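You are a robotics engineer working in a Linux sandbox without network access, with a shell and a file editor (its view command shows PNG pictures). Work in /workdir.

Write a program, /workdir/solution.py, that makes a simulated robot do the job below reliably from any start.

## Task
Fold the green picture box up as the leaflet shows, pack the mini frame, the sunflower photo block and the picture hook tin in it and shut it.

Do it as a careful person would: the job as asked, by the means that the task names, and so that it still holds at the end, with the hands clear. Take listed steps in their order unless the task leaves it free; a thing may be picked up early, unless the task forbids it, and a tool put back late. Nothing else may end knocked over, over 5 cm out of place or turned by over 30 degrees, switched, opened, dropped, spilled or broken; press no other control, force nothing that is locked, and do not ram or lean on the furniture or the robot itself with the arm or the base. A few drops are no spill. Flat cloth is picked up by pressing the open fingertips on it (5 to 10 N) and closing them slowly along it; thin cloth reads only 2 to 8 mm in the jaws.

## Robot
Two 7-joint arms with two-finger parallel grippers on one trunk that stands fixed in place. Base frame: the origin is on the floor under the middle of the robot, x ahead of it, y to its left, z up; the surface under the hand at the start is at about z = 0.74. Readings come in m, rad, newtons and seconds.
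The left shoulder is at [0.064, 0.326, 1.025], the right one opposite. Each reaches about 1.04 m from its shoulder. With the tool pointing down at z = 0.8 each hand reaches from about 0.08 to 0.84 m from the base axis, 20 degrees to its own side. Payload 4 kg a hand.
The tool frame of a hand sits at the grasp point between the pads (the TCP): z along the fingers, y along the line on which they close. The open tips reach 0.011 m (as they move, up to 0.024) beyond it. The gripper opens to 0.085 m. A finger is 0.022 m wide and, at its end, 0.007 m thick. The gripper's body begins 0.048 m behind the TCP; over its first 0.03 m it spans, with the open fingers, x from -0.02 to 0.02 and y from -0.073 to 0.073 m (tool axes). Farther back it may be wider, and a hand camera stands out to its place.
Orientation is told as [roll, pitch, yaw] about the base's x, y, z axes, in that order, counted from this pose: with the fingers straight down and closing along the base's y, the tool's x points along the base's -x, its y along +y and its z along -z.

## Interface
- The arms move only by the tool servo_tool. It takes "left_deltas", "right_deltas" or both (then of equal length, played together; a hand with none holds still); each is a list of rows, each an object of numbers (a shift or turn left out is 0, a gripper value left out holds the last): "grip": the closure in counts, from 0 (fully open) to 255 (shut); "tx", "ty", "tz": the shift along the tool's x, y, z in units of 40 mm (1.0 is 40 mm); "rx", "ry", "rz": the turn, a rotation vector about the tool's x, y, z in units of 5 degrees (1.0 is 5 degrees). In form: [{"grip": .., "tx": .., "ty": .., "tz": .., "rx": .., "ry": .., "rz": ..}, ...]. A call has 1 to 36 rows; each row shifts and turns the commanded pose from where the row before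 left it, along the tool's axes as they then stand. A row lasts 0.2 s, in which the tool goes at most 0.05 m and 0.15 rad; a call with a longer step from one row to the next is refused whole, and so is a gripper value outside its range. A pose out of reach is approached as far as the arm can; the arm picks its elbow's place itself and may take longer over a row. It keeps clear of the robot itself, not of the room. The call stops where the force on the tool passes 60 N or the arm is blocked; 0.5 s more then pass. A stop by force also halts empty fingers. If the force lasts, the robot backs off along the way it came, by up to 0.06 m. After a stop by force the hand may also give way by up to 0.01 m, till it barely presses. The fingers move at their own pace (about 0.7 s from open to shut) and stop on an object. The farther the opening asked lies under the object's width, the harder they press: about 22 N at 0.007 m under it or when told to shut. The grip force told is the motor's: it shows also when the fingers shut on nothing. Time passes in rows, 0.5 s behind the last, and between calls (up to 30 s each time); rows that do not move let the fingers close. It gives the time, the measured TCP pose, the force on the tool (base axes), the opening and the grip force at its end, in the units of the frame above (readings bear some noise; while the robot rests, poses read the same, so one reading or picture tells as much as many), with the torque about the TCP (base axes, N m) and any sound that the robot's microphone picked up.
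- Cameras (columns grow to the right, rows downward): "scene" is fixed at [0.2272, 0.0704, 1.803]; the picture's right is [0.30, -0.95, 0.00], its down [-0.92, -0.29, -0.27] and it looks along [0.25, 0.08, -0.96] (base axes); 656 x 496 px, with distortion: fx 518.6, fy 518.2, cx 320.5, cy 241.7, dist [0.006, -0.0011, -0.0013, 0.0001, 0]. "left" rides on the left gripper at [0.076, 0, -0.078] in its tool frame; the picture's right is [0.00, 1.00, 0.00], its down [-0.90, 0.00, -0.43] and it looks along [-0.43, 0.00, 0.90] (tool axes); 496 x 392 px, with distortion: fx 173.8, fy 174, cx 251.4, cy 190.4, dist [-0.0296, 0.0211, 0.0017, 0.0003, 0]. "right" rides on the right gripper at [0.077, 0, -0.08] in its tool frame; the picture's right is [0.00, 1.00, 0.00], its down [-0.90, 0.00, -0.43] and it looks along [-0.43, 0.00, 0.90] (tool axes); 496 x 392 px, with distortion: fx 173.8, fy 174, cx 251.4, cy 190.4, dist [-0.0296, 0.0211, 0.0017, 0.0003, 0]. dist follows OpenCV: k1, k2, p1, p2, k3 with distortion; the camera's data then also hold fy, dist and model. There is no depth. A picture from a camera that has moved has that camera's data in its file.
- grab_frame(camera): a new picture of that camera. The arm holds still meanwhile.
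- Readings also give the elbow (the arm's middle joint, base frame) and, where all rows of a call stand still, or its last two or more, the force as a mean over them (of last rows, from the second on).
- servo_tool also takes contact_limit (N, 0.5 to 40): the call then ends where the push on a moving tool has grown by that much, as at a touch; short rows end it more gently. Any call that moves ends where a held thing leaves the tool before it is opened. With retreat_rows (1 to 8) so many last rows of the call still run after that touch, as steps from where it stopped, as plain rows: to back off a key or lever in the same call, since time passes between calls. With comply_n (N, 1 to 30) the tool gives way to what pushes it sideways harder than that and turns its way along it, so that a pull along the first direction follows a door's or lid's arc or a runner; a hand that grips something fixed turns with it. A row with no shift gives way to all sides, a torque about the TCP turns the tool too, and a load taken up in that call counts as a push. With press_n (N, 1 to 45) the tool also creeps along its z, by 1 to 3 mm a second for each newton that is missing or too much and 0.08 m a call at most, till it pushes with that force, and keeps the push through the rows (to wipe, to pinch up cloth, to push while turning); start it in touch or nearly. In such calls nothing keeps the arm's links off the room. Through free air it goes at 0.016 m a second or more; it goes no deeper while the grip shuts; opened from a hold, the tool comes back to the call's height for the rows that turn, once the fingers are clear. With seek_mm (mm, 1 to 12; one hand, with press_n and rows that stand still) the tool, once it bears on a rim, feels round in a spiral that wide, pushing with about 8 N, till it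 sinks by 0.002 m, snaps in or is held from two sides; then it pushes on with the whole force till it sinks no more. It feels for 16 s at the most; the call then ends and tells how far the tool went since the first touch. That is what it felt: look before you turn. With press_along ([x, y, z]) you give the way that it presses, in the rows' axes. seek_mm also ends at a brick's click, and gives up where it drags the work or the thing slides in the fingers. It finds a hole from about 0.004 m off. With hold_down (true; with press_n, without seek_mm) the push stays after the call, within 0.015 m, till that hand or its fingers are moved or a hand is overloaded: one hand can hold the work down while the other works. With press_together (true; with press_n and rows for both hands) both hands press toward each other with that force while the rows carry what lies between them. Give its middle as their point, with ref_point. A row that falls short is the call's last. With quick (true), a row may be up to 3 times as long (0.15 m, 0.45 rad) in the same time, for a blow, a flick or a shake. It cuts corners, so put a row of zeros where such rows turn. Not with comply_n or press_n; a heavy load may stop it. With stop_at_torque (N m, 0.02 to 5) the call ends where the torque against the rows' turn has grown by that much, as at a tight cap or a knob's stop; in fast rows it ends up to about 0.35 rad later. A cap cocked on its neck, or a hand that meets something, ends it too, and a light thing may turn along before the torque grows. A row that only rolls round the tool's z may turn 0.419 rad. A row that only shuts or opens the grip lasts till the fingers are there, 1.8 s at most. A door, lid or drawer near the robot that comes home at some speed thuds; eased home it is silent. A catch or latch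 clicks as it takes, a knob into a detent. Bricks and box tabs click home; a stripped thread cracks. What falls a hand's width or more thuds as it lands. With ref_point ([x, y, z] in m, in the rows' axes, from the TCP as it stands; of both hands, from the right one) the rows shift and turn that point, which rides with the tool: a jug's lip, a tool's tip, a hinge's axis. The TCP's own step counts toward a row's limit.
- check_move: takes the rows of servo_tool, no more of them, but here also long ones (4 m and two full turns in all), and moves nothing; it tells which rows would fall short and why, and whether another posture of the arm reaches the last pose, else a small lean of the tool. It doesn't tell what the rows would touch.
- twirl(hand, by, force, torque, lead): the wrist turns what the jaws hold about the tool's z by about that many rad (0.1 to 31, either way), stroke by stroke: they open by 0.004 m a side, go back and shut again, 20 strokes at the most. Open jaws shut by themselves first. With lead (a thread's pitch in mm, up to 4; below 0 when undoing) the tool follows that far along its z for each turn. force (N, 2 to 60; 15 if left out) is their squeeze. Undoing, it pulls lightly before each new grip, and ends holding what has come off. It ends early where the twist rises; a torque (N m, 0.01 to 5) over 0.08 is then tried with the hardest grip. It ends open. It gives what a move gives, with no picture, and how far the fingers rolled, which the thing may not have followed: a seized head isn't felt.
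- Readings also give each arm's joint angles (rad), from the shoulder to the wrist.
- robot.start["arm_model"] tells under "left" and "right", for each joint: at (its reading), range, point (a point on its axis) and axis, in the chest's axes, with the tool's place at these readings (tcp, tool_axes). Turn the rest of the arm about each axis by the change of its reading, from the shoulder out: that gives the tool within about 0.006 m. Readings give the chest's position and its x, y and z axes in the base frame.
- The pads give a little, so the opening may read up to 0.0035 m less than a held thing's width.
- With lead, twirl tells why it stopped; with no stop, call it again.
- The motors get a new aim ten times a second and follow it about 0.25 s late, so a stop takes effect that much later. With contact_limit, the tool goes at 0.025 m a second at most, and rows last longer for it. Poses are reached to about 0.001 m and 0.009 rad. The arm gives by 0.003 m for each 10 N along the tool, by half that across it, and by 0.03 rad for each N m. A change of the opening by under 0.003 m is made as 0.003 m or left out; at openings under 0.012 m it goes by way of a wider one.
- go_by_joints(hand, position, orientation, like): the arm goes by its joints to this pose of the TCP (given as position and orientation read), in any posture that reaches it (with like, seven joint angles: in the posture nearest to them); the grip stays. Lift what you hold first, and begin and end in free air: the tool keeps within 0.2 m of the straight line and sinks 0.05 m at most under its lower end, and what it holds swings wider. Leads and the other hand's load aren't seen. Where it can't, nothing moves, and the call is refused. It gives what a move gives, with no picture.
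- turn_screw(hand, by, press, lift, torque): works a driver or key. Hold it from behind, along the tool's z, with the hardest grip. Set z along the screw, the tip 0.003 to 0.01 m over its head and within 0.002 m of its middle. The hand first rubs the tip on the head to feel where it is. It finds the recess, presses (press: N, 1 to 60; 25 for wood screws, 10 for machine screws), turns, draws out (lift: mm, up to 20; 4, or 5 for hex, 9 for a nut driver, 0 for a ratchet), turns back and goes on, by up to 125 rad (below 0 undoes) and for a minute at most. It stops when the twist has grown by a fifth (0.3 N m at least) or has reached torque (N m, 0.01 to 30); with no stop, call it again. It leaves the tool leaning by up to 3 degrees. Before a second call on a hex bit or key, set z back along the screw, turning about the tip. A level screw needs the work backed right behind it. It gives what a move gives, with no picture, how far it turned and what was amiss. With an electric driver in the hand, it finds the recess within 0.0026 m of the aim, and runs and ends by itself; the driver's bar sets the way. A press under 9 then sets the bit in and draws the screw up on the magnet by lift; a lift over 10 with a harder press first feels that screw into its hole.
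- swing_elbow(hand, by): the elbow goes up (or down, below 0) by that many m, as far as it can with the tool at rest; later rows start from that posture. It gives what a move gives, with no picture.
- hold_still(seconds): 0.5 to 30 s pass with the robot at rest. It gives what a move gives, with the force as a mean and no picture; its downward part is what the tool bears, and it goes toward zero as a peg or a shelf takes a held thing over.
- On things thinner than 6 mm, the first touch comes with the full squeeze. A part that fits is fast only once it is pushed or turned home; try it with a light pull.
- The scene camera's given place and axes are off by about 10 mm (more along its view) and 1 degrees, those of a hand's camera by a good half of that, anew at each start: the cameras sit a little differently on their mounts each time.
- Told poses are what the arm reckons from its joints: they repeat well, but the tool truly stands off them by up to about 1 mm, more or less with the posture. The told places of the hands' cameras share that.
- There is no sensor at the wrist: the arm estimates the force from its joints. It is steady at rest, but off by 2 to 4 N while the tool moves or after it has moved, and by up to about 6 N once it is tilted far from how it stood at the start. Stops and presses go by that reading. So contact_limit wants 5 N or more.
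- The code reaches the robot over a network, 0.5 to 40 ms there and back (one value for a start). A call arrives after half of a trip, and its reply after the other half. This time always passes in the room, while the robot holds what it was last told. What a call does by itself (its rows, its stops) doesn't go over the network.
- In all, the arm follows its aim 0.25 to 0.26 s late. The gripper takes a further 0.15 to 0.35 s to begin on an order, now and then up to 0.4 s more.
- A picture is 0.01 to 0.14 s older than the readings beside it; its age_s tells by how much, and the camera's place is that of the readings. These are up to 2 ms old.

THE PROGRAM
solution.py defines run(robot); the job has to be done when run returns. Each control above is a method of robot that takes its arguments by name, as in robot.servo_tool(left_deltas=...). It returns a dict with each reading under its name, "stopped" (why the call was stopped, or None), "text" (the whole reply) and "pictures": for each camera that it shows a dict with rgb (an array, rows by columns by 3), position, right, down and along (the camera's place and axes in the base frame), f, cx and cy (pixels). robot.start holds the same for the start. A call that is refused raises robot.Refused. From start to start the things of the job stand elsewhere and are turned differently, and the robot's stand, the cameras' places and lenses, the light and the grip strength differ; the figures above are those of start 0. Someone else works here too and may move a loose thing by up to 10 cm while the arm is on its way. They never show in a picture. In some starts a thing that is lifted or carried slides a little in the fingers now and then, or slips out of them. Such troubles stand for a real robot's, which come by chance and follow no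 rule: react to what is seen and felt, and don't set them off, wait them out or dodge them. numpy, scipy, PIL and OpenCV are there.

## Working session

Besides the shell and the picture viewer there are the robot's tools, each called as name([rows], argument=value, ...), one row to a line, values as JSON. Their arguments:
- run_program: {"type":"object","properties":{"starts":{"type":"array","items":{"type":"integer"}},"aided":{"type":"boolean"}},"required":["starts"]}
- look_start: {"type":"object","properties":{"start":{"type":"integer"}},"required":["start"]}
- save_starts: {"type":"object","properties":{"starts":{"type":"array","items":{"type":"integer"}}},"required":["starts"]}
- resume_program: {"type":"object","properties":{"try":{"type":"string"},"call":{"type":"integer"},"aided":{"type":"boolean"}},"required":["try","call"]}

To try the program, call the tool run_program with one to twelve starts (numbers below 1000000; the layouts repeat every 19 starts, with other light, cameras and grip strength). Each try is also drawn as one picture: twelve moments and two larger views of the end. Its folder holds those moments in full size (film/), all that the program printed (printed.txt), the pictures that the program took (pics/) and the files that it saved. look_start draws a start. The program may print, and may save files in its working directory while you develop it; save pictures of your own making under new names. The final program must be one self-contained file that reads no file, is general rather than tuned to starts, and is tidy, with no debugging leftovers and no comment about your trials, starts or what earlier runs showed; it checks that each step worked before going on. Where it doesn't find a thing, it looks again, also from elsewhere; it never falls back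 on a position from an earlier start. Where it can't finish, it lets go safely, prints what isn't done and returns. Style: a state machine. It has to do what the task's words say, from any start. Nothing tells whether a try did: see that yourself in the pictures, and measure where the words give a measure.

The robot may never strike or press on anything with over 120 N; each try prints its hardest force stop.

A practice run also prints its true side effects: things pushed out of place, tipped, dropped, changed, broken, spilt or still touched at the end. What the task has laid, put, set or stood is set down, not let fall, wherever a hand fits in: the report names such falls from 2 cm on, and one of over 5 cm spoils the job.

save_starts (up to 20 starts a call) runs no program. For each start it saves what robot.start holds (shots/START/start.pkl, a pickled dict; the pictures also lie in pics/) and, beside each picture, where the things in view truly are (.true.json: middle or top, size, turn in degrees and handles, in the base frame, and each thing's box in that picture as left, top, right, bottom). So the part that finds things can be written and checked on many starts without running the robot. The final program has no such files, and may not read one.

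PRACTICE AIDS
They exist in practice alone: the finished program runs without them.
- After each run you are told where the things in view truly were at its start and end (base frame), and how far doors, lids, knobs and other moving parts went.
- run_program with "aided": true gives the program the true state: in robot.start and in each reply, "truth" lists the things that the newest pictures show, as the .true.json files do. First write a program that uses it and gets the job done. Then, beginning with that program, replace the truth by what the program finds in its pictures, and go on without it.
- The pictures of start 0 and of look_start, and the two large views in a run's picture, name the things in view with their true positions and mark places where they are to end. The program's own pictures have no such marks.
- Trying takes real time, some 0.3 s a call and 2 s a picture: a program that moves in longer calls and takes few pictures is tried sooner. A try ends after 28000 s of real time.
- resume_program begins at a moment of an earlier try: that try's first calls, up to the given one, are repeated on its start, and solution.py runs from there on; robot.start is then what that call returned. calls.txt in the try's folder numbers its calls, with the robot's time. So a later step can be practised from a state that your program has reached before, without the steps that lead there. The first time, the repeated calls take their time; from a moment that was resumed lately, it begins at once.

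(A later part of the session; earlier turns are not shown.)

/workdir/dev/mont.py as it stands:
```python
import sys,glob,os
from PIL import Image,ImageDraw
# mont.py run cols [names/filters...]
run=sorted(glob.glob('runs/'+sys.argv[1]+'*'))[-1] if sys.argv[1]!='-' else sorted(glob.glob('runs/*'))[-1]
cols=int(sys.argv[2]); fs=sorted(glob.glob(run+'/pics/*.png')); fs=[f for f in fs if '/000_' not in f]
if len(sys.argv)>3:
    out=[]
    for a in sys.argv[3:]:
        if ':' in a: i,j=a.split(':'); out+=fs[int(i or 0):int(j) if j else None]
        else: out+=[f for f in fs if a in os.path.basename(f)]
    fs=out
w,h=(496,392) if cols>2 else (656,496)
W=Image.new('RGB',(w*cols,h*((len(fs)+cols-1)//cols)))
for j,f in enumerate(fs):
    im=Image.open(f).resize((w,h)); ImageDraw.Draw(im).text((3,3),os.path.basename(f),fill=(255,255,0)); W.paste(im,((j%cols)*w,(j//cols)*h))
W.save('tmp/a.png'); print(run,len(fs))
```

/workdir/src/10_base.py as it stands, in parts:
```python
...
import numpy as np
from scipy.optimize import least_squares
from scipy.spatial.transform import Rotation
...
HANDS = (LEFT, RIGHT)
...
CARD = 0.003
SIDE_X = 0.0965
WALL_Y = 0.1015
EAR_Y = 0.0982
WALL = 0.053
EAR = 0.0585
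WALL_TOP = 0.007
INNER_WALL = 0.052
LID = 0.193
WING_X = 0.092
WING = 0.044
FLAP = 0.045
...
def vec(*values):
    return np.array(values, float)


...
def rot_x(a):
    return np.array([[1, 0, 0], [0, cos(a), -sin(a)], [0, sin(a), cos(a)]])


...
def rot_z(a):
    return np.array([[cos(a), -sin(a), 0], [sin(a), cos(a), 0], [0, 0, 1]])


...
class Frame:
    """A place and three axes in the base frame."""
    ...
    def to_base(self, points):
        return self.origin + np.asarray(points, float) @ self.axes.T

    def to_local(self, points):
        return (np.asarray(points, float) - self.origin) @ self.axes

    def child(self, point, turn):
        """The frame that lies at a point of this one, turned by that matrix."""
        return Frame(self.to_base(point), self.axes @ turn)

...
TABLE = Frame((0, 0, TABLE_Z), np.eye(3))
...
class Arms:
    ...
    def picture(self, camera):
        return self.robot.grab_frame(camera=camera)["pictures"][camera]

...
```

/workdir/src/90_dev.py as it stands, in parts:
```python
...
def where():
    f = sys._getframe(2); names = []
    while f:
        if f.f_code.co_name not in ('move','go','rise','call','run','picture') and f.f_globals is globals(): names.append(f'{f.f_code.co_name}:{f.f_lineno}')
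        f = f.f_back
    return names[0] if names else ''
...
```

run_program(starts=[1,2,3,4,5,6], aided=true)

```text
start 1: the program ran to its end; ended at 42 s after 18 calls; force stops 0; side effects: none; picture: runs/053_start1/film.png
truly, at the start (base frame, m): green picture box middle [0.508, 0.149, 0.741], turned -6.0 degrees; mini frame middle [0.45, -0.227, 0.748], turned -40.0 degrees; green picture box inside top [0.508, 0.15, 0.743], turned -6.0 degrees; sunflower photo block middle [0.444, -0.121, 0.748], turned -107.0 degrees; picture hook tin middle [0.622, -0.161, 0.748], turned -15.0 degrees; green picture box back wall middle [0.521, 0.276, 0.741], turned to -0.0 degrees (shut 90.0, open 0.0); green picture box left side middle [0.385, 0.161, 0.741], turned to 0.0 degrees (shut 90.0, open 0.0); green picture box right side middle [0.63, 0.136, 0.741], turned to 0.0 degrees (shut 90.0, open 0.0); green picture box left back ear middle [0.398, 0.288, 0.741], turned to 0.0 degrees (shut 90.0, open 0.0); green picture box right back ear middle [0.643, 0.263, 0.741], turned to 0.0 degrees (shut 90.0, open 0.0); green picture box front wall middle [0.494, 0.021, 0.741], turned to -0.0 degrees (shut 90.0, open 0.0); green picture box inner wall middle [0.488, -0.038, 0.741], turned to 0.0 degrees (shut 90.0, open 0.0); green picture box wall top middle [0.491, -0.009, 0.741], turned to -0.0 degrees (shut 90.0, open 0.0); green picture box lid middle [0.533, 0.399, 0.741], turned to 0.0 degrees (shut 90.0, open 0.0); green picture box left front ear middle [0.372, 0.034, 0.741], turned to -0.0 degrees (shut 90.0, open 0.0); green picture box right front ear middle [0.617, 0.009, 0.741], turned to -0.0 degrees (shut 90.0, open 0.0)
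truly, at the end (base frame, m): green picture box middle [0.508, 0.149, 0.741], turned -6.0 degrees; mini frame middle [0.45, -0.227, 0.748], turned -40.0 degrees; green picture box inside top [0.508, 0.15, 0.743], turned -6.0 degrees; sunflower photo block middle [0.444, -0.121, 0.748], turned -107.0 degrees; picture hook tin middle [0.622, -0.161, 0.748], turned -15.0 degrees; green picture box front wall middle [0.494, 0.021, 0.741], turned to -0.0 degrees (shut 90.0, open 0.0); green picture box wall top middle [0.491, -0.009, 0.741], turned to -0.0 degrees (shut 90.0, open 0.0); green picture box inner wall middle [0.488, -0.038, 0.741], turned to 0.0 degrees (shut 90.0, open 0.0); green picture box left front ear middle [0.372, 0.034, 0.741], turned to -0.0 degrees (shut 90.0, open 0.0); green picture box right front ear middle [0.617, 0.009, 0.741], turned to -0.0 degrees (shut 90.0, open 0.0); green picture box left side middle [0.385, 0.161, 0.741], turned to 0.0 degrees (shut 90.0, open 0.0); green picture box right side middle [0.63, 0.136, 0.741], turned to 0.0 degrees (shut 90.0, open 0.0); green picture box back wall middle [0.521, 0.276, 0.741], turned to -0.0 degrees (shut 90.0, open 0.0); green picture box left back ear middle [0.398, 0.288, 0.741], turned to 0.0 degrees (shut 90.0, open 0.0); green picture box left lid wing middle [0.421, 0.414, 0.741], turned to 0.0 degrees (shut 90.0, open 0.0); green picture box right back ear middle [0.643, 0.263, 0.741], turned to 0.0 degrees (shut 90.0, open 0.0)
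truly, parts that move: green picture box back wall turns from 90 (shut) to 0 (open) degrees: -0 at the start, -0 to -0 on the way, -0 at the end; green picture box left side turns from 90 (shut) to 0 (open) degrees: 0 at the start, 0 to 0 on the way, 0 at the end; green picture box right side turns from 90 (shut) to 0 (open) degrees: 0 at the start, 0 to 0 on the way, 0 at the end; green picture box left back ear turns from 90 (shut) to 0 (open) degrees: 0 at the start, 0 to 0 on the way, 0 at the end; green picture box right back ear turns from 90 (shut) to 0 (open) degrees: 0 at the start, 0 to 0 on the way, 0 at the end; green picture box front wall turns from 90 (shut) to 0 (open) degrees: -0 at the start, -0 to -0 on the way, -0 at the end; green picture box inner wall turns from 90 (shut) to 0 (open) degrees: 0 at the start, 0 to 0 on the way, 0 at the end; green picture box wall top turns from 90 (shut) to 0 (open) degrees: -0 at the start, -0 to -0 on the way, -0 at the end

start 2: the program ran to its end; ended at 43 s after 18 calls; force stops 0; side effects: none; picture: runs/053_start2/film.png
truly, at the start (base frame, m): green picture box middle [0.461, 0.18, 0.741], turned 14.0 degrees; mini frame middle [0.658, -0.119, 0.748], turned 80.0 degrees; green picture box inside top [0.461, 0.182, 0.743], turned 14.0 degrees; sunflower photo block middle [0.352, -0.155, 0.748], turned -65.0 degrees; picture hook tin middle [0.366, -0.056, 0.748], turned -59.0 degrees; green picture box right side middle [0.581, 0.21, 0.741], turned to 0.0 degrees (shut 90.0, open 0.0); green picture box back wall middle [0.43, 0.304, 0.741], turned to -0.0 degrees (shut 90.0, open 0.0); green picture box right back ear middle [0.55, 0.334, 0.741], turned to 0.0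 degrees (shut 90.0, open 0.0); mantel clock middle [0.65, -0.395, 0.809], turned -90.0 degrees; green picture box front wall middle [0.493, 0.056, 0.741], turned to -0.0 degrees (shut 90.0, open 0.0); green picture box right front ear middle [0.612, 0.086, 0.741], turned to -0.0 degrees (shut 90.0, open 0.0); green picture box inner wall middle [0.507, -0.002, 0.741], turned to -0.0 degrees (shut 90.0, open 0.0); green picture box left side middle [0.342, 0.15, 0.741], turned to 0.0 degrees (shut 90.0, open 0.0); winding key middle [0.7, -0.395, 0.818], turned to 0.0 degrees (shut 0.0, open 360.0); green picture box wall top middle [0.5, 0.027, 0.741], turned to -0.0 degrees (shut 90.0, open 0.0); green picture box left back ear middle [0.311, 0.274, 0.741], turned to 0.0 degrees (shut 90.0, open 0.0)
truly, at the end (base frame, m): green picture box middle [0.461, 0.18, 0.741], turned 14.0 degrees; mini frame middle [0.658, -0.119, 0.748], turned 80.0 degrees; green picture box inside top [0.461, 0.182, 0.743], turned 14.0 degrees; sunflower photo block middle [0.352, -0.155, 0.748], turned -65.0 degrees; picture hook tin middle [0.366, -0.056, 0.748], turned -59.0 degrees; green picture box front wall middle [0.493, 0.056, 0.741], turned to -0.0 degrees (shut 90.0, open 0.0); green picture box left front ear middle [0.373, 0.026, 0.741], turned to -0.0 degrees (shut 90.0, open 0.0); green picture box wall top middle [0.5, 0.027, 0.741], turned to -0.0 degrees (shut 90.0, open 0.0); green picture box inner wall middle [0.507, -0.002, 0.741], turned to -0.0 degrees (shut 90.0, open 0.0); green picture box left side middle [0.342, 0.15, 0.741], turned to 0.0 degrees (shut 90.0, open 0.0); green picture box right front ear middle [0.612, 0.086, 0.741], turned to -0.0 degrees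 (shut 90.0, open 0.0); green picture box right side middle [0.581, 0.21, 0.741], turned to 0.0 degrees (shut 90.0, open 0.0); green picture box back wall middle [0.43, 0.304, 0.741], turned to -0.0 degrees (shut 90.0, open 0.0); green picture box left back ear middle [0.311, 0.274, 0.741], turned to 0.0 degrees (shut 90.0, open 0.0); green picture box lid middle [0.4, 0.424, 0.741], turned to 0.0 degrees (shut 90.0, open 0.0); green picture box left lid wing middle [0.29, 0.4, 0.741], turned to 0.0 degrees (shut 90.0, open 0.0)
truly, parts that move: green picture box right side turns from 90 (shut) to 0 (open) degrees: 0 at the start, 0 to 0 on the way, 0 at the end; green picture box back wall turns from 90 (shut) to 0 (open) degrees: -0 at the start, -0 to -0 on the way, -0 at the end; green picture box right back ear turns from 90 (shut) to 0 (open) degrees: 0 at the start, 0 to 0 on the way, 0 at the end; green picture box front wall turns from 90 (shut) to 0 (open) degrees: -0 at the start, -0 to -0 on the way, -0 at the end; green picture box right front ear turns from 90 (shut) to 0 (open) degrees: -0 at the start, -0 to -0 on the way, -0 at the end; green picture box inner wall turns from 90 (shut) to 0 (open) degrees: -0 at the start, -0 to -0 on the way, -0 at the end; green picture box left side turns from 90 (shut) to 0 (open) degrees: 0 at the start, 0 to 0 on the way, 0 at the end; winding key turns from 0 (shut) to 360 (open) degrees: 0 at the start, 0 to 0 on the way, 0 at the end

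start 3: the program ran to its end; ended at 43 s after 18 calls; force stops 0; side effects: none; picture: runs/053_start3/film.png
truly, at the start (base frame, m): green picture box middle [0.533, 0.106, 0.741], turned 3.0 degrees; mini frame middle [0.491, -0.18, 0.748], turned -103.0 degrees; green picture box inside top [0.533, 0.108, 0.743], turned 3.0 degrees; sunflower photo block middle [0.765, -0.099, 0.748], turned -86.0 degrees; picture hook tin middle [0.789, -0.248, 0.748], turned -133.0 degrees; green picture box inner wall middle [0.542, -0.081, 0.741], turned to 0.0 degrees (shut 90.0, open 0.0); green picture box back wall middle [0.527, 0.234, 0.741], turned to -0.0 degrees (shut 90.0, open 0.0); green picture box wall top middle [0.541, -0.052, 0.741], turned to -0.0 degrees (shut 90.0, open 0.0); green picture box left back ear middle [0.404, 0.227, 0.741], turned to 0.0 degrees (shut 90.0, open 0.0); green picture box front wall middle [0.54, -0.022, 0.741], turned to -0.0 degrees (shut 90.0, open 0.0); green picture box left front ear middle [0.417, -0.027, 0.741], turned to -0.0 degrees (shut 90.0, open 0.0); green picture box lid middle [0.521, 0.357, 0.741], turned to 0.0 degrees (shut 90.0, open 0.0); green picture box left side middle [0.41, 0.1, 0.741], turned to 0.0 degrees (shut 90.0, open 0.0); green picture box right back ear middle [0.65, 0.239, 0.741], turned to 0.0 degrees (shut 90.0, open 0.0); green picture box left lid wing middle [0.408, 0.355, 0.741], turned to 0.0 degrees (shut 90.0, open 0.0); green picture box right side middle [0.656, 0.112, 0.741], turned to 0.0 degrees (shut 90.0, open 0.0)
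truly, at the end (base frame, m): green picture box middle [0.533, 0.106, 0.741], turned 3.0 degrees; mini frame middle [0.491, -0.18, 0.748], turned -103.0 degrees; green picture box inside top [0.533, 0.108, 0.743], turned 3.0 degrees; sunflower photo block middle [0.765, -0.099, 0.748], turned -86.0 degrees; picture hook tin middle [0.789, -0.248, 0.748], turned -133.0 degrees; green picture box front wall middle [0.54, -0.022, 0.741], turned to -0.0 degrees (shut 90.0, open 0.0); green picture box wall top middle [0.541, -0.052, 0.741], turned to -0.0 degrees (shut 90.0, open 0.0); green picture box inner wall middle [0.542, -0.081, 0.741], turned to 0.0 degrees (shut 90.0, open 0.0); green picture box left front ear middle [0.417, -0.027, 0.741], turned to -0.0 degrees (shut 90.0, open 0.0); green picture box left side middle [0.41, 0.1, 0.741], turned to 0.0 degrees (shut 90.0, open 0.0); green picture box right front ear middle [0.662, -0.015, 0.741], turned to -0.0 degrees (shut 90.0, open 0.0); green picture box right side middle [0.656, 0.112, 0.741], turned to 0.0 degrees (shut 90.0, open 0.0); green picture box back wall middle [0.527, 0.234, 0.741], turned to -0.0 degrees (shut 90.0, open 0.0); green picture box left back ear middle [0.404, 0.227, 0.741], turned to 0.0 degrees (shut 90.0, open 0.0); green picture box left lid wing middle [0.408, 0.355, 0.741], turned to 0.0 degrees (shut 90.0, open 0.0); green picture box right back ear middle [0.65, 0.239, 0.741], turned to 0.0 degrees (shut 90.0, open 0.0)
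truly, parts that move: green picture box inner wall turns from 90 (shut) to 0 (open) degrees: 0 at the start, 0 to 0 on the way, 0 at the end; green picture box back wall turns from 90 (shut) to 0 (open) degrees: -0 at the start, -0 to -0 on the way, -0 at the end; green picture box wall top turns from 90 (shut) to 0 (open) degrees: -0 at the start, -0 to -0 on the way, -0 at the end; green picture box left back ear turns from 90 (shut) to 0 (open) degrees: 0 at the start, 0 to 0 on the way, 0 at the end; green picture box front wall turns from 90 (shut) to 0 (open) degrees: -0 at the start, -0 to -0 on the way, -0 at the end; green picture box left front ear turns from 90 (shut) to 0 (open) degrees: -0 at the start, -0 to -0 on the way, -0 at the end; green picture box lid turns from 90 (shut) to 0 (open) degrees: 0 at the start, 0 to 0 on the way, 0 at the end; green picture box left side turns from 90 (shut) to 0 (open) degrees: 0 at the start, 0 to 0 on the way, 0 at the end

start 4: the program ran to its end; ended at 54 s after 18 calls; force stops 0; side effects: none; picture: runs/053_start4/film.png
truly, at the start (base frame, m): green picture box middle [0.597, 0.294, 0.741], turned -7.0 degrees; mini frame middle [0.484, -0.004, 0.748], turned 146.0 degrees; green picture box inside top [0.597, 0.296, 0.743], turned -7.0 degrees; sunflower photo block middle [0.636, -0.077, 0.748], turned -18.0 degrees; picture hook tin middle [0.804, -0.032, 0.748], turned 157.0 degrees; green picture box left back ear middle [0.492, 0.436, 0.741], turned to 0.0 degrees (shut 90.0, open 0.0); green picture box back wall middle [0.614, 0.421, 0.741], turned to -0.0 degrees (shut 90.0, open 0.0); green picture box left side middle [0.475, 0.31, 0.741], turned to 0.0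 degrees (shut 90.0, open 0.0); green picture box left lid wing middle [0.518, 0.561, 0.741], turned to 0.0 degrees (shut 90.0, open 0.0); green picture box lid middle [0.63, 0.543, 0.741], turned to 0.0 degrees (shut 90.0, open 0.0); green picture box right back ear middle [0.736, 0.404, 0.741], turned to 0.0 degrees (shut 90.0, open 0.0); green picture box right side middle [0.719, 0.278, 0.741], turned to 0.0 degrees (shut 90.0, open 0.0); green picture box left front ear middle [0.458, 0.183, 0.741], turned to -0.0 degrees (shut 90.0, open 0.0); green picture box right lid wing middle [0.742, 0.532, 0.741], turned to 0.0 degrees (shut 90.0, open 0.0); green picture box front wall middle [0.58, 0.167, 0.741], turned to -0.0 degrees (shut 90.0, open 0.0); mantel clock middle [0.7, -0.295, 0.809], turned -90.0 degrees
truly, at the end (base frame, m): green picture box middle [0.597, 0.294, 0.741], turned -7.0 degrees; mini frame middle [0.484, -0.004, 0.748], turned 146.0 degrees; green picture box inside top [0.597, 0.296, 0.743], turned -7.0 degrees; sunflower photo block middle [0.636, -0.077, 0.748], turned -18.0 degrees; picture hook tin middle [0.804, -0.032, 0.748], turned 157.0 degrees; green picture box front wall middle [0.58, 0.167, 0.741], turned to -0.0 degrees (shut 90.0, open 0.0); green picture box wall top middle [0.576, 0.137, 0.741], turned to -0.0 degrees (shut 90.0, open 0.0); green picture box inner wall middle [0.573, 0.108, 0.741], turned to 0.0 degrees (shut 90.0, open 0.0); green picture box left front ear middle [0.458, 0.183, 0.741], turned to -0.0 degrees (shut 90.0, open 0.0); green picture box left side middle [0.475, 0.31, 0.741], turned to 0.0 degrees (shut 90.0, open 0.0); green picture box right front ear middle [0.702, 0.151, 0.741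], turned to -0.0 degrees (shut 90.0, open 0.0); green picture box right side middle [0.719, 0.278, 0.741], turned to 0.0 degrees (shut 90.0, open 0.0); green picture box back wall middle [0.614, 0.421, 0.741], turned to -0.0 degrees (shut 90.0, open 0.0); green picture box left back ear middle [0.492, 0.436, 0.741], turned to 0.0 degrees (shut 90.0, open 0.0); green picture box right back ear middle [0.736, 0.404, 0.741], turned to 0.0 degrees (shut 90.0, open 0.0); green picture box leaflet middle [0.896, 0.293, 0.873], turned -96.0 degrees
truly, parts that move: green picture box left back ear turns from 90 (shut) to 0 (open) degrees: 0 at the start, 0 to 0 on the way, 0 at the end; green picture box back wall turns from 90 (shut) to 0 (open) degrees: -0 at the start, -0 to -0 on the way, -0 at the end; green picture box left side turns from 90 (shut) to 0 (open) degrees: 0 at the start, 0 to 0 on the way, 0 at the end; green picture box left lid wing turns from 90 (shut) to 0 (open) degrees: 0 at the start, 0 to 0 on the way, 0 at the end; green picture box lid turns from 90 (shut) to 0 (open) degrees: 0 at the start, 0 to 0 on the way, 0 at the end; green picture box right back ear turns from 90 (shut) to 0 (open) degrees: 0 at the start, 0 to 0 on the way, 0 at the end; green picture box right side turns from 90 (shut) to 0 (open) degrees: 0 at the start, 0 to 0 on the way, 0 at the end; green picture box left front ear turns from 90 (shut) to 0 (open) degrees: -0 at the start, -0 to -0 on the way, -0 at the end

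start 5: the program ran to its end; ended at 43 s after 18 calls; force stops 0; side effects: none; picture: runs/053_start5/film.png
truly, at the start (base frame, m): green picture box middle [0.647, 0.175, 0.741], turned 17.0 degrees; mini frame middle [0.537, -0.145, 0.748], turned 138.0 degrees; green picture box inside top [0.647, 0.177, 0.743], turned 17.0 degrees; sunflower photo block middle [0.647, -0.092, 0.748], turned 87.0 degrees; picture hook tin middle [0.75, -0.118, 0.748], turned -48.0 degrees; green picture box left side middle [0.529, 0.139, 0.741], turned to 0.0 degrees (shut 90.0, open 0.0); green picture box left back ear middle [0.492, 0.261, 0.741], turned to 0.0 degrees (shut 90.0, open 0.0); green picture box back wall middle [0.609, 0.298, 0.741], turned to -0.0 degrees (shut 90.0, open 0.0); green picture box left front ear middle [0.567, 0.017, 0.741], turned to -0.0 degrees (shut 90.0, open 0.0); green picture box front wall middle [0.685, 0.053, 0.741], turned to -0.0 degrees (shut 90.0, open 0.0); green picture box left lid wing middle [0.464, 0.385, 0.741], turned to 0.0 degrees (shut 90.0, open 0.0); green picture box wall top middle [0.694, 0.024, 0.741], turned to -0.0 degrees (shut 90.0, open 0.0); green picture box lid middle [0.573, 0.415, 0.741], turned to 0.0 degrees (shut 90.0, open 0.0); green picture box right side middle [0.765, 0.212, 0.741], turned to 0.0 degrees (shut 90.0, open 0.0); green picture box inner wall middle [0.703, -0.004, 0.741], turned to 0.0 degrees (shut 90.0, open 0.0); green picture box right back ear middle [0.727, 0.334, 0.741], turned to 0.0 degrees (shut 90.0, open 0.0)
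truly, at the end (base frame, m): green picture box middle [0.647, 0.175, 0.741], turned 17.0 degrees; mini frame middle [0.537, -0.145, 0.748], turned 138.0 degrees; green picture box inside top [0.647, 0.177, 0.743], turned 17.0 degrees; sunflower photo block middle [0.647, -0.092, 0.748], turned 87.0 degrees; picture hook tin middle [0.75, -0.118, 0.748], turned -48.0 degrees; green picture box left front ear middle [0.567, 0.017, 0.741], turned to -0.0 degrees (shut 90.0, open 0.0); green picture box left side middle [0.529, 0.139, 0.741], turned to 0.0 degrees (shut 90.0, open 0.0); green picture box front wall middle [0.685, 0.053, 0.741], turned to -0.0 degrees (shut 90.0, open 0.0); green picture box wall top middle [0.694, 0.024, 0.741], turned to -0.0 degrees (shut 90.0, open 0.0); green picture box inner wall middle [0.703, -0.004, 0.741], turned to 0.0 degrees (shut 90.0, open 0.0); green picture box left back ear middle [0.492, 0.261, 0.741], turned to 0.0 degrees (shut 90.0, open 0.0); green picture box back wall middle [0.609, 0.298, 0.741], turned to -0.0 degrees (shut 90.0, open 0.0); green picture box right front ear middle [0.802, 0.09, 0.741], turned to -0.0 degrees (shut 90.0, open 0.0); green picture box left lid wing middle [0.464, 0.385, 0.741], turned to 0.0 degrees (shut 90.0, open 0.0); green picture box right side middle [0.765, 0.212, 0.741], turned to 0.0 degrees (shut 90.0, open 0.0); green picture box lid middle [0.573, 0.415, 0.741], turned to 0.0 degrees (shut 90.0, open 0.0)
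truly, parts that move: green picture box left side turns from 90 (shut) to 0 (open) degrees: 0 at the start, 0 to 0 on the way, 0 at the end; green picture box left back ear turns from 90 (shut) to 0 (open) degrees: 0 at the start, 0 to 0 on the way, 0 at the end; green picture box back wall turns from 90 (shut) to 0 (open) degrees: -0 at the start, -0 to -0 on the way, -0 at the end; green picture box left front ear turns from 90 (shut) to 0 (open) degrees: -0 at the start, -0 to -0 on the way, -0 at the end; green picture box front wall turns from 90 (shut) to 0 (open) degrees: -0 at the start, -0 to -0 on the way, -0 at the end; green picture box left lid wing turns from 90 (shut) to 0 (open) degrees: 0 at the start, 0 to 0 on the way, 0 at the end; green picture box wall top turns from 90 (shut) to 0 (open) degrees: -0 at the start, -0 to -0 on the way, -0 at the end; green picture box lid turns from 90 (shut) to 0 (open) degrees: 0 at the start, 0 to 0 on the way, 0 at the end

start 6: the program ran to its end; ended at 44 s after 18 calls; force stops 0; side effects: none; picture: runs/053_start6/film.png
truly, at the start (base frame, m): green picture box middle [0.626, 0.141, 0.741], turned 10.0 degrees; mini frame middle [0.525, -0.208, 0.748], turned -82.0 degrees; green picture box inside top [0.626, 0.142, 0.743], turned 10.0 degrees; sunflower photo block middle [0.731, -0.229, 0.748], turned -123.0 degrees; picture hook tin middle [0.502, -0.111, 0.748], turned -25.0 degrees; green picture box left back ear middle [0.483, 0.245, 0.741], turned to 0.0 degrees (shut 90.0, open 0.0); green picture box left side middle [0.505, 0.119, 0.741], turned to 0.0 degrees (shut 90.0, open 0.0); green picture box back wall middle [0.603, 0.267, 0.741], turned to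 -0.0 degrees (shut 90.0, open 0.0); green picture box left lid wing middle [0.47, 0.372, 0.741], turned to 0.0 degrees (shut 90.0, open 0.0); green picture box lid middle [0.582, 0.388, 0.741], turned to 0.0 degrees (shut 90.0, open 0.0); green picture box left front ear middle [0.527, -0.006, 0.741], turned to -0.0 degrees (shut 90.0, open 0.0); green picture box right back ear middle [0.725, 0.288, 0.741], turned to 0.0 degrees (shut 90.0, open 0.0); green picture box front wall middle [0.649, 0.014, 0.741], turned to -0.0 degrees (shut 90.0, open 0.0); green picture box right side middle [0.747, 0.162, 0.741], turned to 0.0 degrees (shut 90.0, open 0.0); green picture box right lid wing middle [0.692, 0.412, 0.741], turned to 0.0 degrees (shut 90.0, open 0.0); green picture box wall top middle [0.654, -0.015, 0.741], turned to -0.0 degrees (shut 90.0, open 0.0)
truly, at the end (base frame, m): green picture box middle [0.626, 0.141, 0.741], turned 10.0 degrees; mini frame middle [0.525, -0.208, 0.748], turned -82.0 degrees; green picture box inside top [0.626, 0.142, 0.743], turned 10.0 degrees; sunflower photo block middle [0.731, -0.229, 0.748], turned -123.0 degrees; picture hook tin middle [0.502, -0.111, 0.748], turned -25.0 degrees; green picture box left front ear middle [0.527, -0.006, 0.741], turned to -0.0 degrees (shut 90.0, open 0.0); green picture box left side middle [0.505, 0.119, 0.741], turned to 0.0 degrees (shut 90.0, open 0.0); green picture box front wall middle [0.649, 0.014, 0.741], turned to -0.0 degrees (shut 90.0, open 0.0); green picture box wall top middle [0.654, -0.015, 0.741], turned to -0.0 degrees (shut 90.0, open 0.0); green picture box inner wall middle [0.659, -0.044, 0.741], turned to 0.0 degrees (shut 90.0, open 0.0); green picture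 box left back ear middle [0.483, 0.245, 0.741], turned to 0.0 degrees (shut 90.0, open 0.0); green picture box right front ear middle [0.77, 0.037, 0.741], turned to -0.0 degrees (shut 90.0, open 0.0); green picture box back wall middle [0.603, 0.267, 0.741], turned to -0.0 degrees (shut 90.0, open 0.0); green picture box right side middle [0.747, 0.162, 0.741], turned to 0.0 degrees (shut 90.0, open 0.0); green picture box left lid wing middle [0.47, 0.372, 0.741], turned to 0.0 degrees (shut 90.0, open 0.0); green picture box right back ear middle [0.725, 0.288, 0.741], turned to 0.0 degrees (shut 90.0, open 0.0)
truly, parts that move: green picture box left back ear turns from 90 (shut) to 0 (open) degrees: 0 at the start, 0 to 0 on the way, 0 at the end; green picture box left side turns from 90 (shut) to 0 (open) degrees: 0 at the start, 0 to 0 on the way, 0 at the end; green picture box back wall turns from 90 (shut) to 0 (open) degrees: -0 at the start, -0 to -0 on the way, -0 at the end; green picture box left lid wing turns from 90 (shut) to 0 (open) degrees: 0 at the start, 0 to 0 on the way, 0 at the end; green picture box lid turns from 90 (shut) to 0 (open) degrees: 0 at the start, 0 to 0 on the way, 0 at the end; green picture box left front ear turns from 90 (shut) to 0 (open) degrees: -0 at the start, -0 to -0 on the way, -0 at the end; green picture box right back ear turns from 90 (shut) to 0 (open) degrees: 0 at the start, 0 to 0 on the way, 0 at the end; green picture box front wall turns from 90 (shut) to 0 (open) degrees: -0 at the start, -0 to -0 on the way, -0 at the end
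```

```bash
cd /workdir && cat runs/053*/printed.txt; python3 dev/mont.py 053_start4 3
```

```text
runs/053_start4 9
```

View /workdir/tmp/a.png

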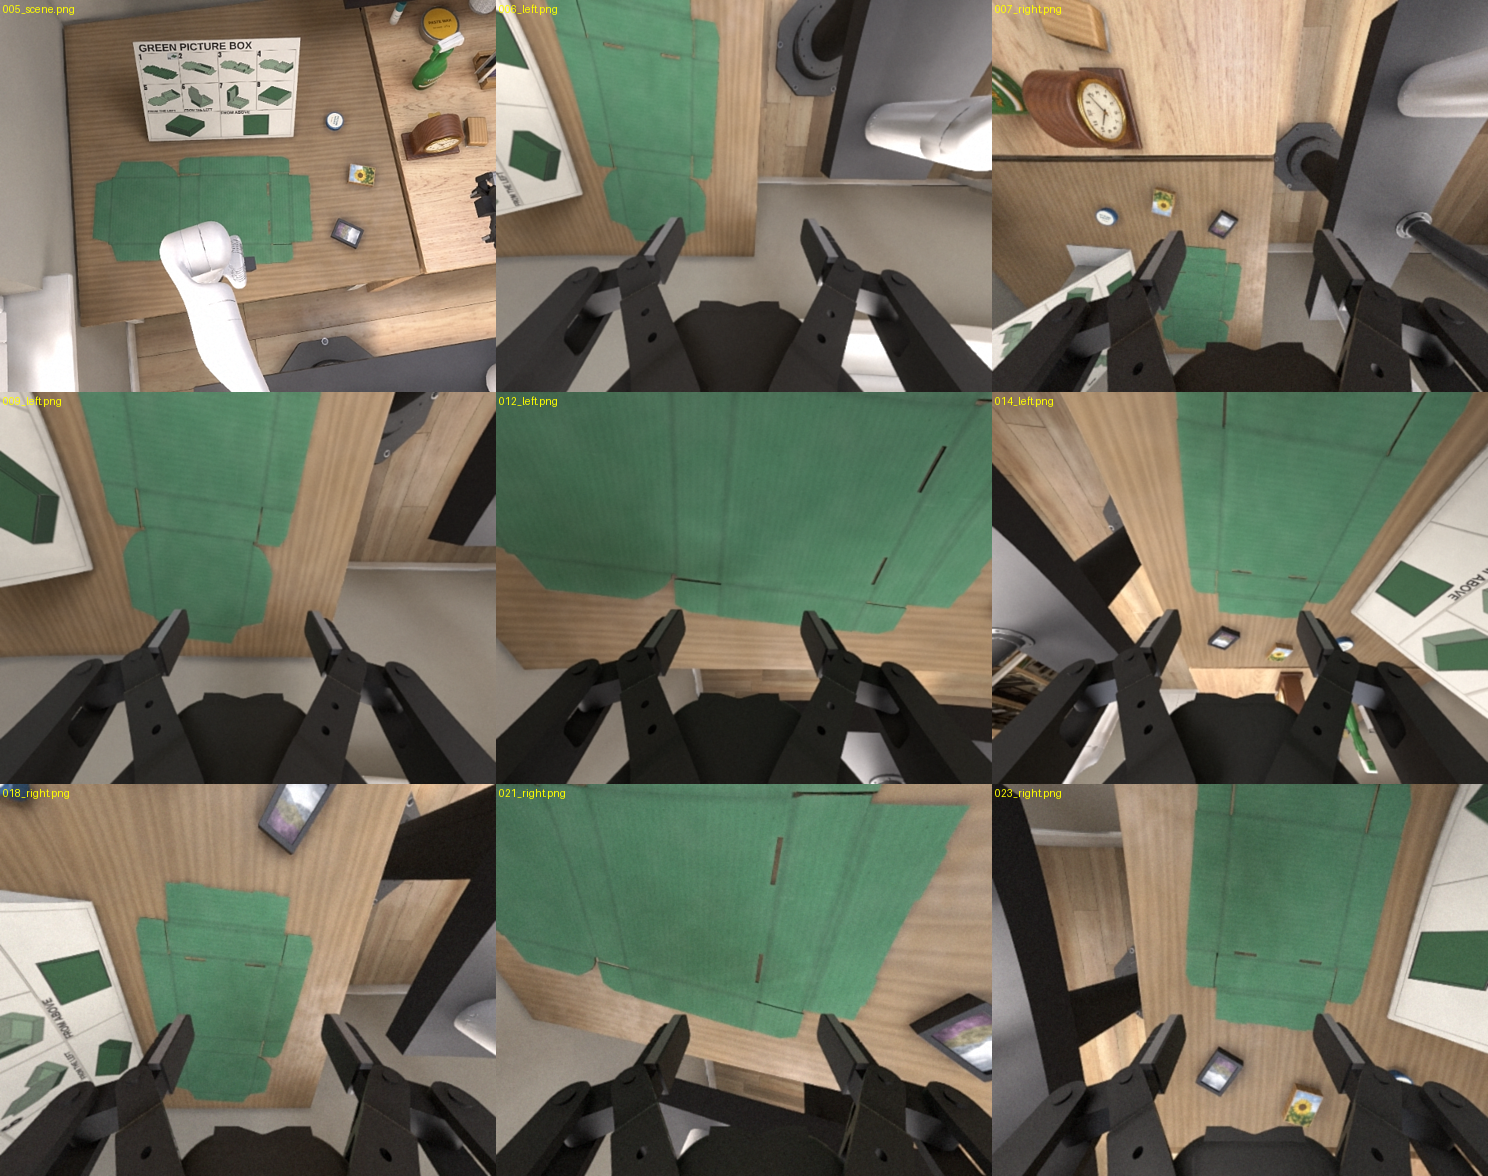

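```bash
cd /workdir && cat > src/20_box.py <<'E'

# ---------------------------------------------------------------- the box

# A panel's own frame lies in the middle of its crease: x along the crease, y toward the free
# edge, z out of the inner face. place and turn give that frame in the parent's when flat.
Panel = namedtuple("Panel", "parent place turn outline")
SIDE_NAME = {-1: "near", 1: "far"}


def symmetric(*corners):
    return [*corners, *((-x, y) for x, y in reversed(corners))]


def oblong(half_width, length):
    return symmetric((half_width, 0), (half_width, length))


def list_panels():
    panels = {
        "floor": Panel(None, (0, 0), 0, symmetric((SIDE_X, -WALL_Y), (SIDE_X, WALL_Y))),
        "front wall": Panel("floor", (0, -WALL_Y), 180, oblong(0.098, WALL)),
        "wall top": Panel("front wall", (0, WALL), 0, oblong(0.094, WALL_TOP)),
        "inner wall": Panel("wall top", (0, WALL_TOP), 0, oblong(0.092, INNER_WALL)),
        "back wall": Panel("floor", (0, WALL_Y), 0, oblong(0.098, WALL)),
        "lid": Panel("back wall", (0, WALL), 0, oblong(WING_X, LID)),
        "flap": Panel("lid", (0, LID), 0, symmetric((0.088, 0), (0.088, 0.03), (0.075, FLAP))),
    }
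    ear = [(-0.0245, 0), (0.0255, 0), (0.0255, 0.047), (0.014, EAR), (-0.0245, EAR)]
    wing = [(0.006, 0), (0.186, 0), (0.17, WING), (0.055, WING), (0.027, 0.03), (0.012, 0.015)]
    for side, name in SIDE_NAME.items():
        panels[f"{name} side"] = Panel("floor", (side * SIDE_X, 0), -90 * side, oblong(EAR_Y, WALL))
        panels[f"{name} wing"] = Panel("lid", (side * WING_X, 0), -90 * side, [(-side * x, y) for x, y in wing])
        for end, label in ((-1, "front"), (1, "back")):
            panels[f"{name} {label} ear"] = Panel(f"{name} side", (-side * end * EAR_Y, WALL / 2), 90 * side * end,
                                                  [(side * end * x, y) for x, y in ear])
    return panels


PANELS = list_panels()


def outline_sides(name):
    """The starts, ends and outward normals of a panel's sides, in its own frame."""
    starts = np.c_[PANELS[name].outline, np.zeros(len(PANELS[name].outline))]
    ends = np.roll(starts, -1, axis=0)
    normals = np.cross(ends - starts, (0, 0, 1))
    normals *= np.sign(np.sum(normals * (starts - starts.mean(axis=0)), axis=1, keepdims=True))
    return starts, ends, normals / np.linalg.norm(normals, axis=1, keepdims=True)


def outline_points(name, spacing=0.005):
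    """Points along a panel's outline, and the outward normal at each."""
    points, normals = [], []
    for start, end, normal in zip(*outline_sides(name)):
        count = max(1, int(np.linalg.norm(end - start) / spacing))
        points += [start + (end - start) * (index + 0.5) / count for index in range(count)]
        normals += [normal] * count
    return np.array(points), np.array(normals)


SIDES = {name: outline_sides(name) for name in PANELS}
RIMS = {name: outline_points(name) for name in PANELS}


def panel_frames(box, folds):
    """Each panel's frame, with the creases bent by the angles in folds."""
    frames = {None: box.child((0, 0, CARD / 2), np.eye(3))}
    for name, panel in PANELS.items():
        frames[name] = frames[panel.parent].child((*panel.place, 0), rot_z(panel.turn) @ rot_x(folds.get(name, 0)))
    del frames[None]
    return frames


def first_hit(frames, eye, points):
    """Where each ray from the eye meets the card first, as a share of the way to its point."""
    nearest = np.full(len(points), np.inf)
    for name, frame in frames.items():
        start, rays = frame.to_local(eye), (points - eye) @ frame.axes
        share = (np.copysign(CARD / 2, start[2]) - start[2]) / (rays[:, 2] + 1e-12)
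        corners, _, normals = SIDES[name]
        inside = ((start + share[:, None] * rays) @ normals.T <= np.sum(corners * normals, axis=1)).all(axis=1)
        nearest = np.where(inside & (share > 0), np.minimum(nearest, share), nearest)
    return nearest

E
cat > src/30_sight.py <<'E'

# ---------------------------------------------------------------- seeing

class View:
    """A picture with its camera. A mount is the camera's shift and turn off its told place."""

    def __init__(self, camera, picture, mount):
        self.camera, self.picture = camera, picture
        self.told = Frame(picture["position"], np.array([picture[key] for key in ("right", "down", "along")]).T)
        self.rgb = picture["rgb"].astype(np.float32)
        self.remount(mount)

    def remount(self, mount):
        self.eye = self.told.child(mount[:3], Rotation.from_rotvec(mount[3:]).as_matrix())

    def project(self, points):
        """The pixel of each point; far outside the picture for a point that is out of view."""
        x, y, z = np.moveaxis(self.eye.to_local(points), -1, 0)
        x, y = x / np.maximum(z, 1e-3), y / np.maximum(z, 1e-3)
        k1, k2, p1, p2, k3 = self.picture.get("dist", np.zeros(5))
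        square = np.minimum(x * x + y * y, 3.5)
        scale = 1 + square * (k1 + square * (k2 + square * k3))
        x, y = (x * scale + 2 * p1 * x * y + p2 * (square + 2 * x * x),
                y * scale + 2 * p2 * x * y + p1 * (square + 2 * y * y))
        pixels = (self.picture["f"] * x + self.picture["cx"],
                  self.picture.get("fy", self.picture["f"]) * y + self.picture["cy"])
        return np.where((z > 0.02)[..., None], np.stack(pixels, axis=-1), -1e4)

    def colours(self, pixels):
        """The colour at each pixel, NaN outside the picture."""
        places = pixels[..., 1], pixels[..., 0]
        return np.stack([map_coordinates(self.rgb[..., index], places, order=1, cval=np.nan) for index in range(3)], axis=-1)

    def colours_at(self, points):
        return self.colours(self.project(points))


def greenness(colours):
    red, green, _ = np.moveaxis(colours, -1, 0)
    return (green - red) / (green + red + 20)


Rim = namedtuple("Rim", "name points normals clear")


def visible_rim(view, frames, name, margin=0.004):
    """The part of a panel's outline that no panel hides; clear tells where none lies behind it."""
    frame, eye = frames[name], view.eye.origin
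    points, normals = RIMS[name]
    points = points + vec(0, 0, np.copysign(CARD / 2, frame.to_local(eye)[2]))
    rays = frame.to_local(eye) - points
    facing = np.abs(rays[:, 2]) > 0.08 * np.linalg.norm(rays, axis=1)
    seen = facing & (first_hit(frames, eye, frame.to_base(points - 0.001 * normals)) > 0.995)
    clear = np.isinf(first_hit(frames, eye, frame.to_base(points + margin * normals)))
    return Rim(name, points[seen], normals[seen], clear[seen])


def across(view, frame, rim):
    """The pixel of each rim point, and the direction in the picture that leads off the panel."""
    pixels = view.project(frame.to_base(rim.points))
    along = view.project(frame.to_base(rim.points + 0.001 * np.cross(rim.normals, (0, 0, 1)))) - pixels
    outward = view.project(frame.to_base(rim.points + 0.001 * rim.normals)) - pixels
    square = along[:, ::-1] * (1, -1) / (np.linalg.norm(along, axis=1, keepdims=True) + 1e-9)
    return pixels, square * np.sign(np.sum(square * outward, axis=1, keepdims=True))


Match = namedtuple("Match", "view name points pixels directions")


def match_rim(view, frames, name, reach):
    """Finds where the green ends, within reach pixels of the panel's outline."""
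    rim = visible_rim(view, frames, name)
    pixels, directions = across(view, frames[name], rim)
    steps = np.arange(-reach - 3, reach + 3.1, 0.5)
    colours = view.colours(pixels[:, None] + steps[:, None] * directions[:, None])
    excess, green = colours[..., 1] - colours[..., 0], greenness(colours)
    drop = np.nan_to_num(excess[:, 3:-7] - excess[:, 7:-3])
    real = (green[:, :-12] > GREEN) & (green[:, 12:] < WOODEN)
    best = np.argmax(drop[:, 1:-1] * real, axis=1)
    rows = np.arange(len(best))
    before, peak, behind = (drop[rows, best + index] for index in range(3))
    found = rim.clear & real[rows, best] & (peak >= np.maximum(before, behind)) & (peak > 8)
    shift = steps[best + 6] + 0.25 * (before - behind) / np.minimum(before - 2 * peak + behind, -1e-3)
    return Match(view, name, rim.points[found], (pixels + shift[:, None] * directions)[found], directions[found])


def moved(box, x, y, yaw):
    return box.child((x, y, 0), rot_z(yaw))


GREEN, WOODEN = 0.1, -0.02


class Sight:
    """Takes pictures and fits the box's model to them."""

    def __init__(self, arms):
        self.arms = arms
        self.mounts = {camera: np.zeros(6) for camera in ("scene", *HANDS)}

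    def look(self, *cameras):
        return [View(camera, self.arms.picture(camera), self.mounts[camera]) for camera in cameras]

    def search(self, views, box, folds, reach, turn):
        """The rough place of the box, within reach and turn of the given one, and its score."""
        frames = panel_frames(box, folds)
        shifts = np.arange(-reach, reach + 1e-6, 0.014)
        shifts = np.stack(np.meshgrid(shifts, shifts, [0]), axis=-1).reshape(-1, 1, 3)
        probes = []
        for view in views:
            rims = [visible_rim(view, frames, name, 0.012) for name in PANELS]
            pair = [np.vstack([frames[rim.name].to_base(rim.points + off * rim.normals)[rim.clear] for rim in rims])[::4]
                    for off in (-0.012, 0.012)]
            probes.append((view, *map(box.to_local, pair)))
        found = []
        for yaw in np.arange(-turn, turn + 1, 4):
            turned = moved(box, 0, 0, yaw)
            hits = np.hstack([(greenness(view.colours_at(turned.to_base(inner) + shifts)) > GREEN)
                              & (greenness(view.colours_at(turned.to_base(outer) + shifts)) < WOODEN)
                              for view, inner, outer in probes]).mean(axis=1)
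            found.append((hits.max(), Frame(turned.origin + shifts[hits.argmax(), 0], turned.axes)))
        return max(found, key=lambda entry: entry[0])[::-1]

    def fit(self, views, box, folds, reaches=(8, 4, 2), calibrate=False):
        """The box's place that fits the pictures best. To calibrate, the mounts are fitted too."""
        cameras = sorted({view.camera for view in views}) if calibrate else []
        spread = np.ravel([np.repeat((0.012, 0.02) if camera == "scene" else (0.006, 0.012), 3) for camera in cameras])

        def misses(values):
            self.mounts.update(zip(cameras, values[3:].reshape(-1, 6)))
            for view in views:
                view.remount(self.mounts[view.camera])
            frames = panel_frames(moved(box, *values[:3]), folds)
            off = [np.sum((match.view.project(frames[match.name].to_base(match.points)) - match.pixels) * match.directions, axis=1)
                   for match in matches if len(match.points)]
            return np.concatenate([*off, values[:3] / (0.01, 0.01, 3), values[3:] / spread / 2])

        for reach in reaches:
            matches = [match_rim(view, panel_frames(box, folds), name, reach) for view in views for name in PANELS]
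            start = np.r_[0, 0, 0, np.ravel([self.mounts[camera] for camera in cameras])]
            values = least_squares(misses, start, loss="soft_l1", f_scale=reach / 6, x_scale="jac").x
            off = misses(values)
            box = moved(box, *values[:3])
        self.debug = matches, off
        return box, int(np.sum(np.abs(off) < 1))

E
sed -i 's/^from scipy.optimize/from scipy.ndimage import map_coordinates\nfrom scipy.optimize/' src/10_base.py
cat > dev/lib.py <<'E'
import glob,pickle,sys,time,json
exec(compile(''.join(open(f).read() for f in sorted(glob.glob('/workdir/src/[0-8]*.py'))),'/workdir/tmp/all.py','exec'))
open('/workdir/tmp/all.py','w').write(''.join(open(f).read() for f in sorted(glob.glob('/workdir/src/[0-8]*.py'))))
np.set_printoptions(precision=2,suppress=True,linewidth=200)
POSES=pickle.load(open('/workdir/tmp/poses.pkl','rb'))
def overlay(v,box,folds,k=2,clear=False):
    im=cv2.resize(v.picture['rgb'],None,fx=k,fy=k,interpolation=cv2.INTER_CUBIC); fr=panel_frames(box,folds)
    for n in PANELS:
        r=visible_rim(v,fr,n)
        for p,c in zip(v.project(fr[n].to_base(r.points)),r.clear):
            if np.abs(p).max()<2000 and (c or not clear): cv2.circle(im,tuple(int(x) for x in np.round((p+.5)*k-.5)),1,(255,0,0) if c else (255,255,0),-1)
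    return im
def save(ims,cols,f='/workdir/tmp/a.png'):
    h=max(i.shape[0] for i in ims); w=max(i.shape[1] for i in ims); W=np.zeros((h*((len(ims)+cols-1)//cols),w*cols,3),np.uint8)
    for j,i in enumerate(ims): W[j//cols*h:j//cols*h+i.shape[0],j%cols*w:j%cols*w+i.shape[1]]=np.nan_to_num(i if i.ndim==3 else i[...,None]).clip(0,255)
    cv2.imwrite(f,W[...,::-1])
E
cat > tmp/cal.py <<'E'
exec(open('dev/lib.py').read())
res={}
for d in sorted(glob.glob('runs/053_*')):
    P=pickle.load(open(d+'/pics.pkl','rb')); s=int(d.split('start')[1]); S=Sight(None)
    V=[View(p[1],p[3],np.zeros(6)) for p in P]
    t=time.time(); b,sc=S.search(V[:3],TABLE.child((0.55,0.15,0),np.eye(3)),{},0.28,60); t1=time.time()
    b,n=S.fit(V,b,{},(16,8,4,2),True)
    x,y,a=POSES[s]
    print(s,f'{sc:.2f} {t1-t:.1f}s {time.time()-t1:.1f}s',n,len(S.debug[1]),'rms',np.std(S.debug[1]).round(2),'err',(b.origin[:2]-(x,y))*1000,round(b.yaw-np.degrees(a),2),*[S.mounts[c]*1000 for c in S.mounts])
    fr=panel_frames(b,{})
    for m in S.debug[0]:
        if not len(m.points): continue
        q=m.view.project(fr[m.name].to_base(m.points)); pts,nr=RIMS[m.name]
        for p,qq,px,di in zip(m.points,q,m.pixels,m.directions):
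            i=np.argmin(np.linalg.norm(pts[:,:2]-p[:2],axis=1)); g=(m.view.project(fr[m.name].to_base(p+nr[i]*.001))-qq)@di
            if g>.4: res.setdefault((m.name,tuple(np.round(nr[i][:2],2))),[]).append((px-qq)@di/g)
    if s==4:
        Y,X=np.meshgrid(np.arange(.41,-.23,-.0004),np.arange(.17,-.17,-.0004)); G=b.to_base(np.stack([X,Y,0*X+.003],-1))
        im=np.nanmedian([v.colours_at(G) for v in (V[0],V[1],V[3],V[6],V[8])],0); im=np.nan_to_num(im).astype(np.uint8)
        for n in PANELS:
            for p in b.to_local(fr[n].to_base(RIMS[n][0])): cv2.circle(im,(int(round((.41-p[1])/.0004)),int(round((.17-p[0])/.0004))),1,(255,0,0),-1)
        save([im],1)
for k,v in res.items(): print(k[0],[float(x) for x in k[1]],len(v),np.median(v).round(2),np.std(v).round(2))
E
python3 tmp/cal.py
```

```text
1 0.41 11.6s 6.4s 1816 1986 rms 0.57 err [-0.83 -0.45] 0.02 [ -4.12  -0.46 -16.58 -21.62   5.69 -10.9 ] [ 4.04 -0.39  2.21 11.5   3.3   2.65] [-1.94 -3.44 -2.5   0.11 -8.54 -3.18]
2 0.48 10.2s 7.4s 1857 2058 rms 0.6 err [-0.5  -0.89] -0.1 [  4.76   4.31  -5.26  13.76 -14.6  -17.96] [ 0.53  5.8  17.21  0.31 -4.08  9.24] [ 3.76  2.28  4.48 11.4   7.52 -0.77]
3 0.52 10.5s 6.6s 1639 1819 rms 0.62 err [ 0.52 -0.88] -0.19 [-0.41  1.81 10.78  4.98 -1.34  2.21] [ -3.16   6.54   4.12  -4.84 -11.28  -0.14] [ -1.37  -3.86  -6.96 -11.37 -10.86   5.89]
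4 0.59 10.6s 5.5s 1787 1951 rms 0.58 err [-0.19  1.48] 0.31 [-17.16  -5.75   2.98   3.41  19.2   -9.07] [  3.22   4.71 -10.93   6.     3.67 -10.57] [-3.2  -0.52  0.53 10.61 -4.23  3.26]
5 0.45 10.9s 6.3s 1731 1874 rms 0.57 err [0.41 0.93] -0.01 [ -0.6   18.14 -32.92  24.18  -2.9   16.09] [ 1.8   0.46 -2.65 -4.34  4.48  1.38] [-4.46 -4.07 -6.62 -1.02  2.77 -0.66]
6 0.60 10.5s 6.6s 1883 2063 rms 0.58 err [ 0.7  -0.55] -0.09 [  4.71  -1.22   1.89   7.36   3.15 -15.84] [ -1.81  -3.88  -2.31 -13.58  -8.83   8.52] [-1.13 -1.48 -6.54  4.97 -7.44  3.76]
lid [1.0, 0.0] 31 0.75 0.74
near side [0.0, 1.0] 1404 0.05 0.39
near wing [0.0, 1.0] 455 0.71 0.44
near wing [-0.45, 0.89] 154 -0.01 0.66
near wing [-0.71, 0.71] 113 -0.24 0.56
near back ear [-1.0, -0.0] 327 -0.94 0.74
near back ear [-0.71, 0.71] 82 -1.32 1.41
near back ear [-0.0, 1.0] 174 1.5 0.47
far side [0.0, 1.0] 1028 -0.01 0.37
far wing [-0.0, 1.0] 248 1.04 0.48
far wing [0.45, 0.89] 121 0.14 0.65
far wing [0.71, 0.71] 95 -0.2 0.53
far wing [0.93, 0.37] 41 0.08 0.52
far back ear [1.0, 0.0] 204 -0.97 0.62
far back ear [0.71, 0.71] 50 -1.24 1.46
far back ear [0.0, 1.0] 125 1.32 0.51
back wall [0.0, 1.0] 16 0.86 0.55
lid [-1.0, 0.0] 47 0.9 0.86
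flap [-1.0, 0.0] 70 -2.62 1.12
near wing [-0.93, 0.37] 39 0.08 0.59
front wall [0.0, 1.0] 31 0.96 0.7
wall top [1.0, 0.0] 21 -0.31 0.28
inner wall [1.0, 0.0] 303 0.37 0.91
inner wall [0.0, 1.0] 678 -0.23 1.4
lid [0.0, 1.0] 17 0.62 0.4
near wing [0.94, 0.34] 99 0.27 0.58
near front ear [1.0, 0.0] 294 -0.8 0.8
near front ear [0.71, 0.71] 76 -1.25 1.45
near front ear [0.0, 1.0] 178 1.44 0.54
wall top [-1.0, 0.0] 18 -0.48 0.46
inner wall [-1.0, 0.0] 216 0.35 0.86
far front ear [-1.0, -0.0] 192 -1.04 0.71
far front ear [-0.71, 0.71] 46 -1.14 1.41
far front ear [-0.0, 1.0] 118 1.37 0.48
flap [0.0, 1.0] 165 -0.13 0.53
flap [1.0, 0.0] 31 -2.65 1.55
flap [-0.76, 0.65] 18 -2.57 1.55
flap [0.76, 0.65] 5 -1.7 1.43
far wing [-0.94, 0.34] 36 0.0 0.57
```

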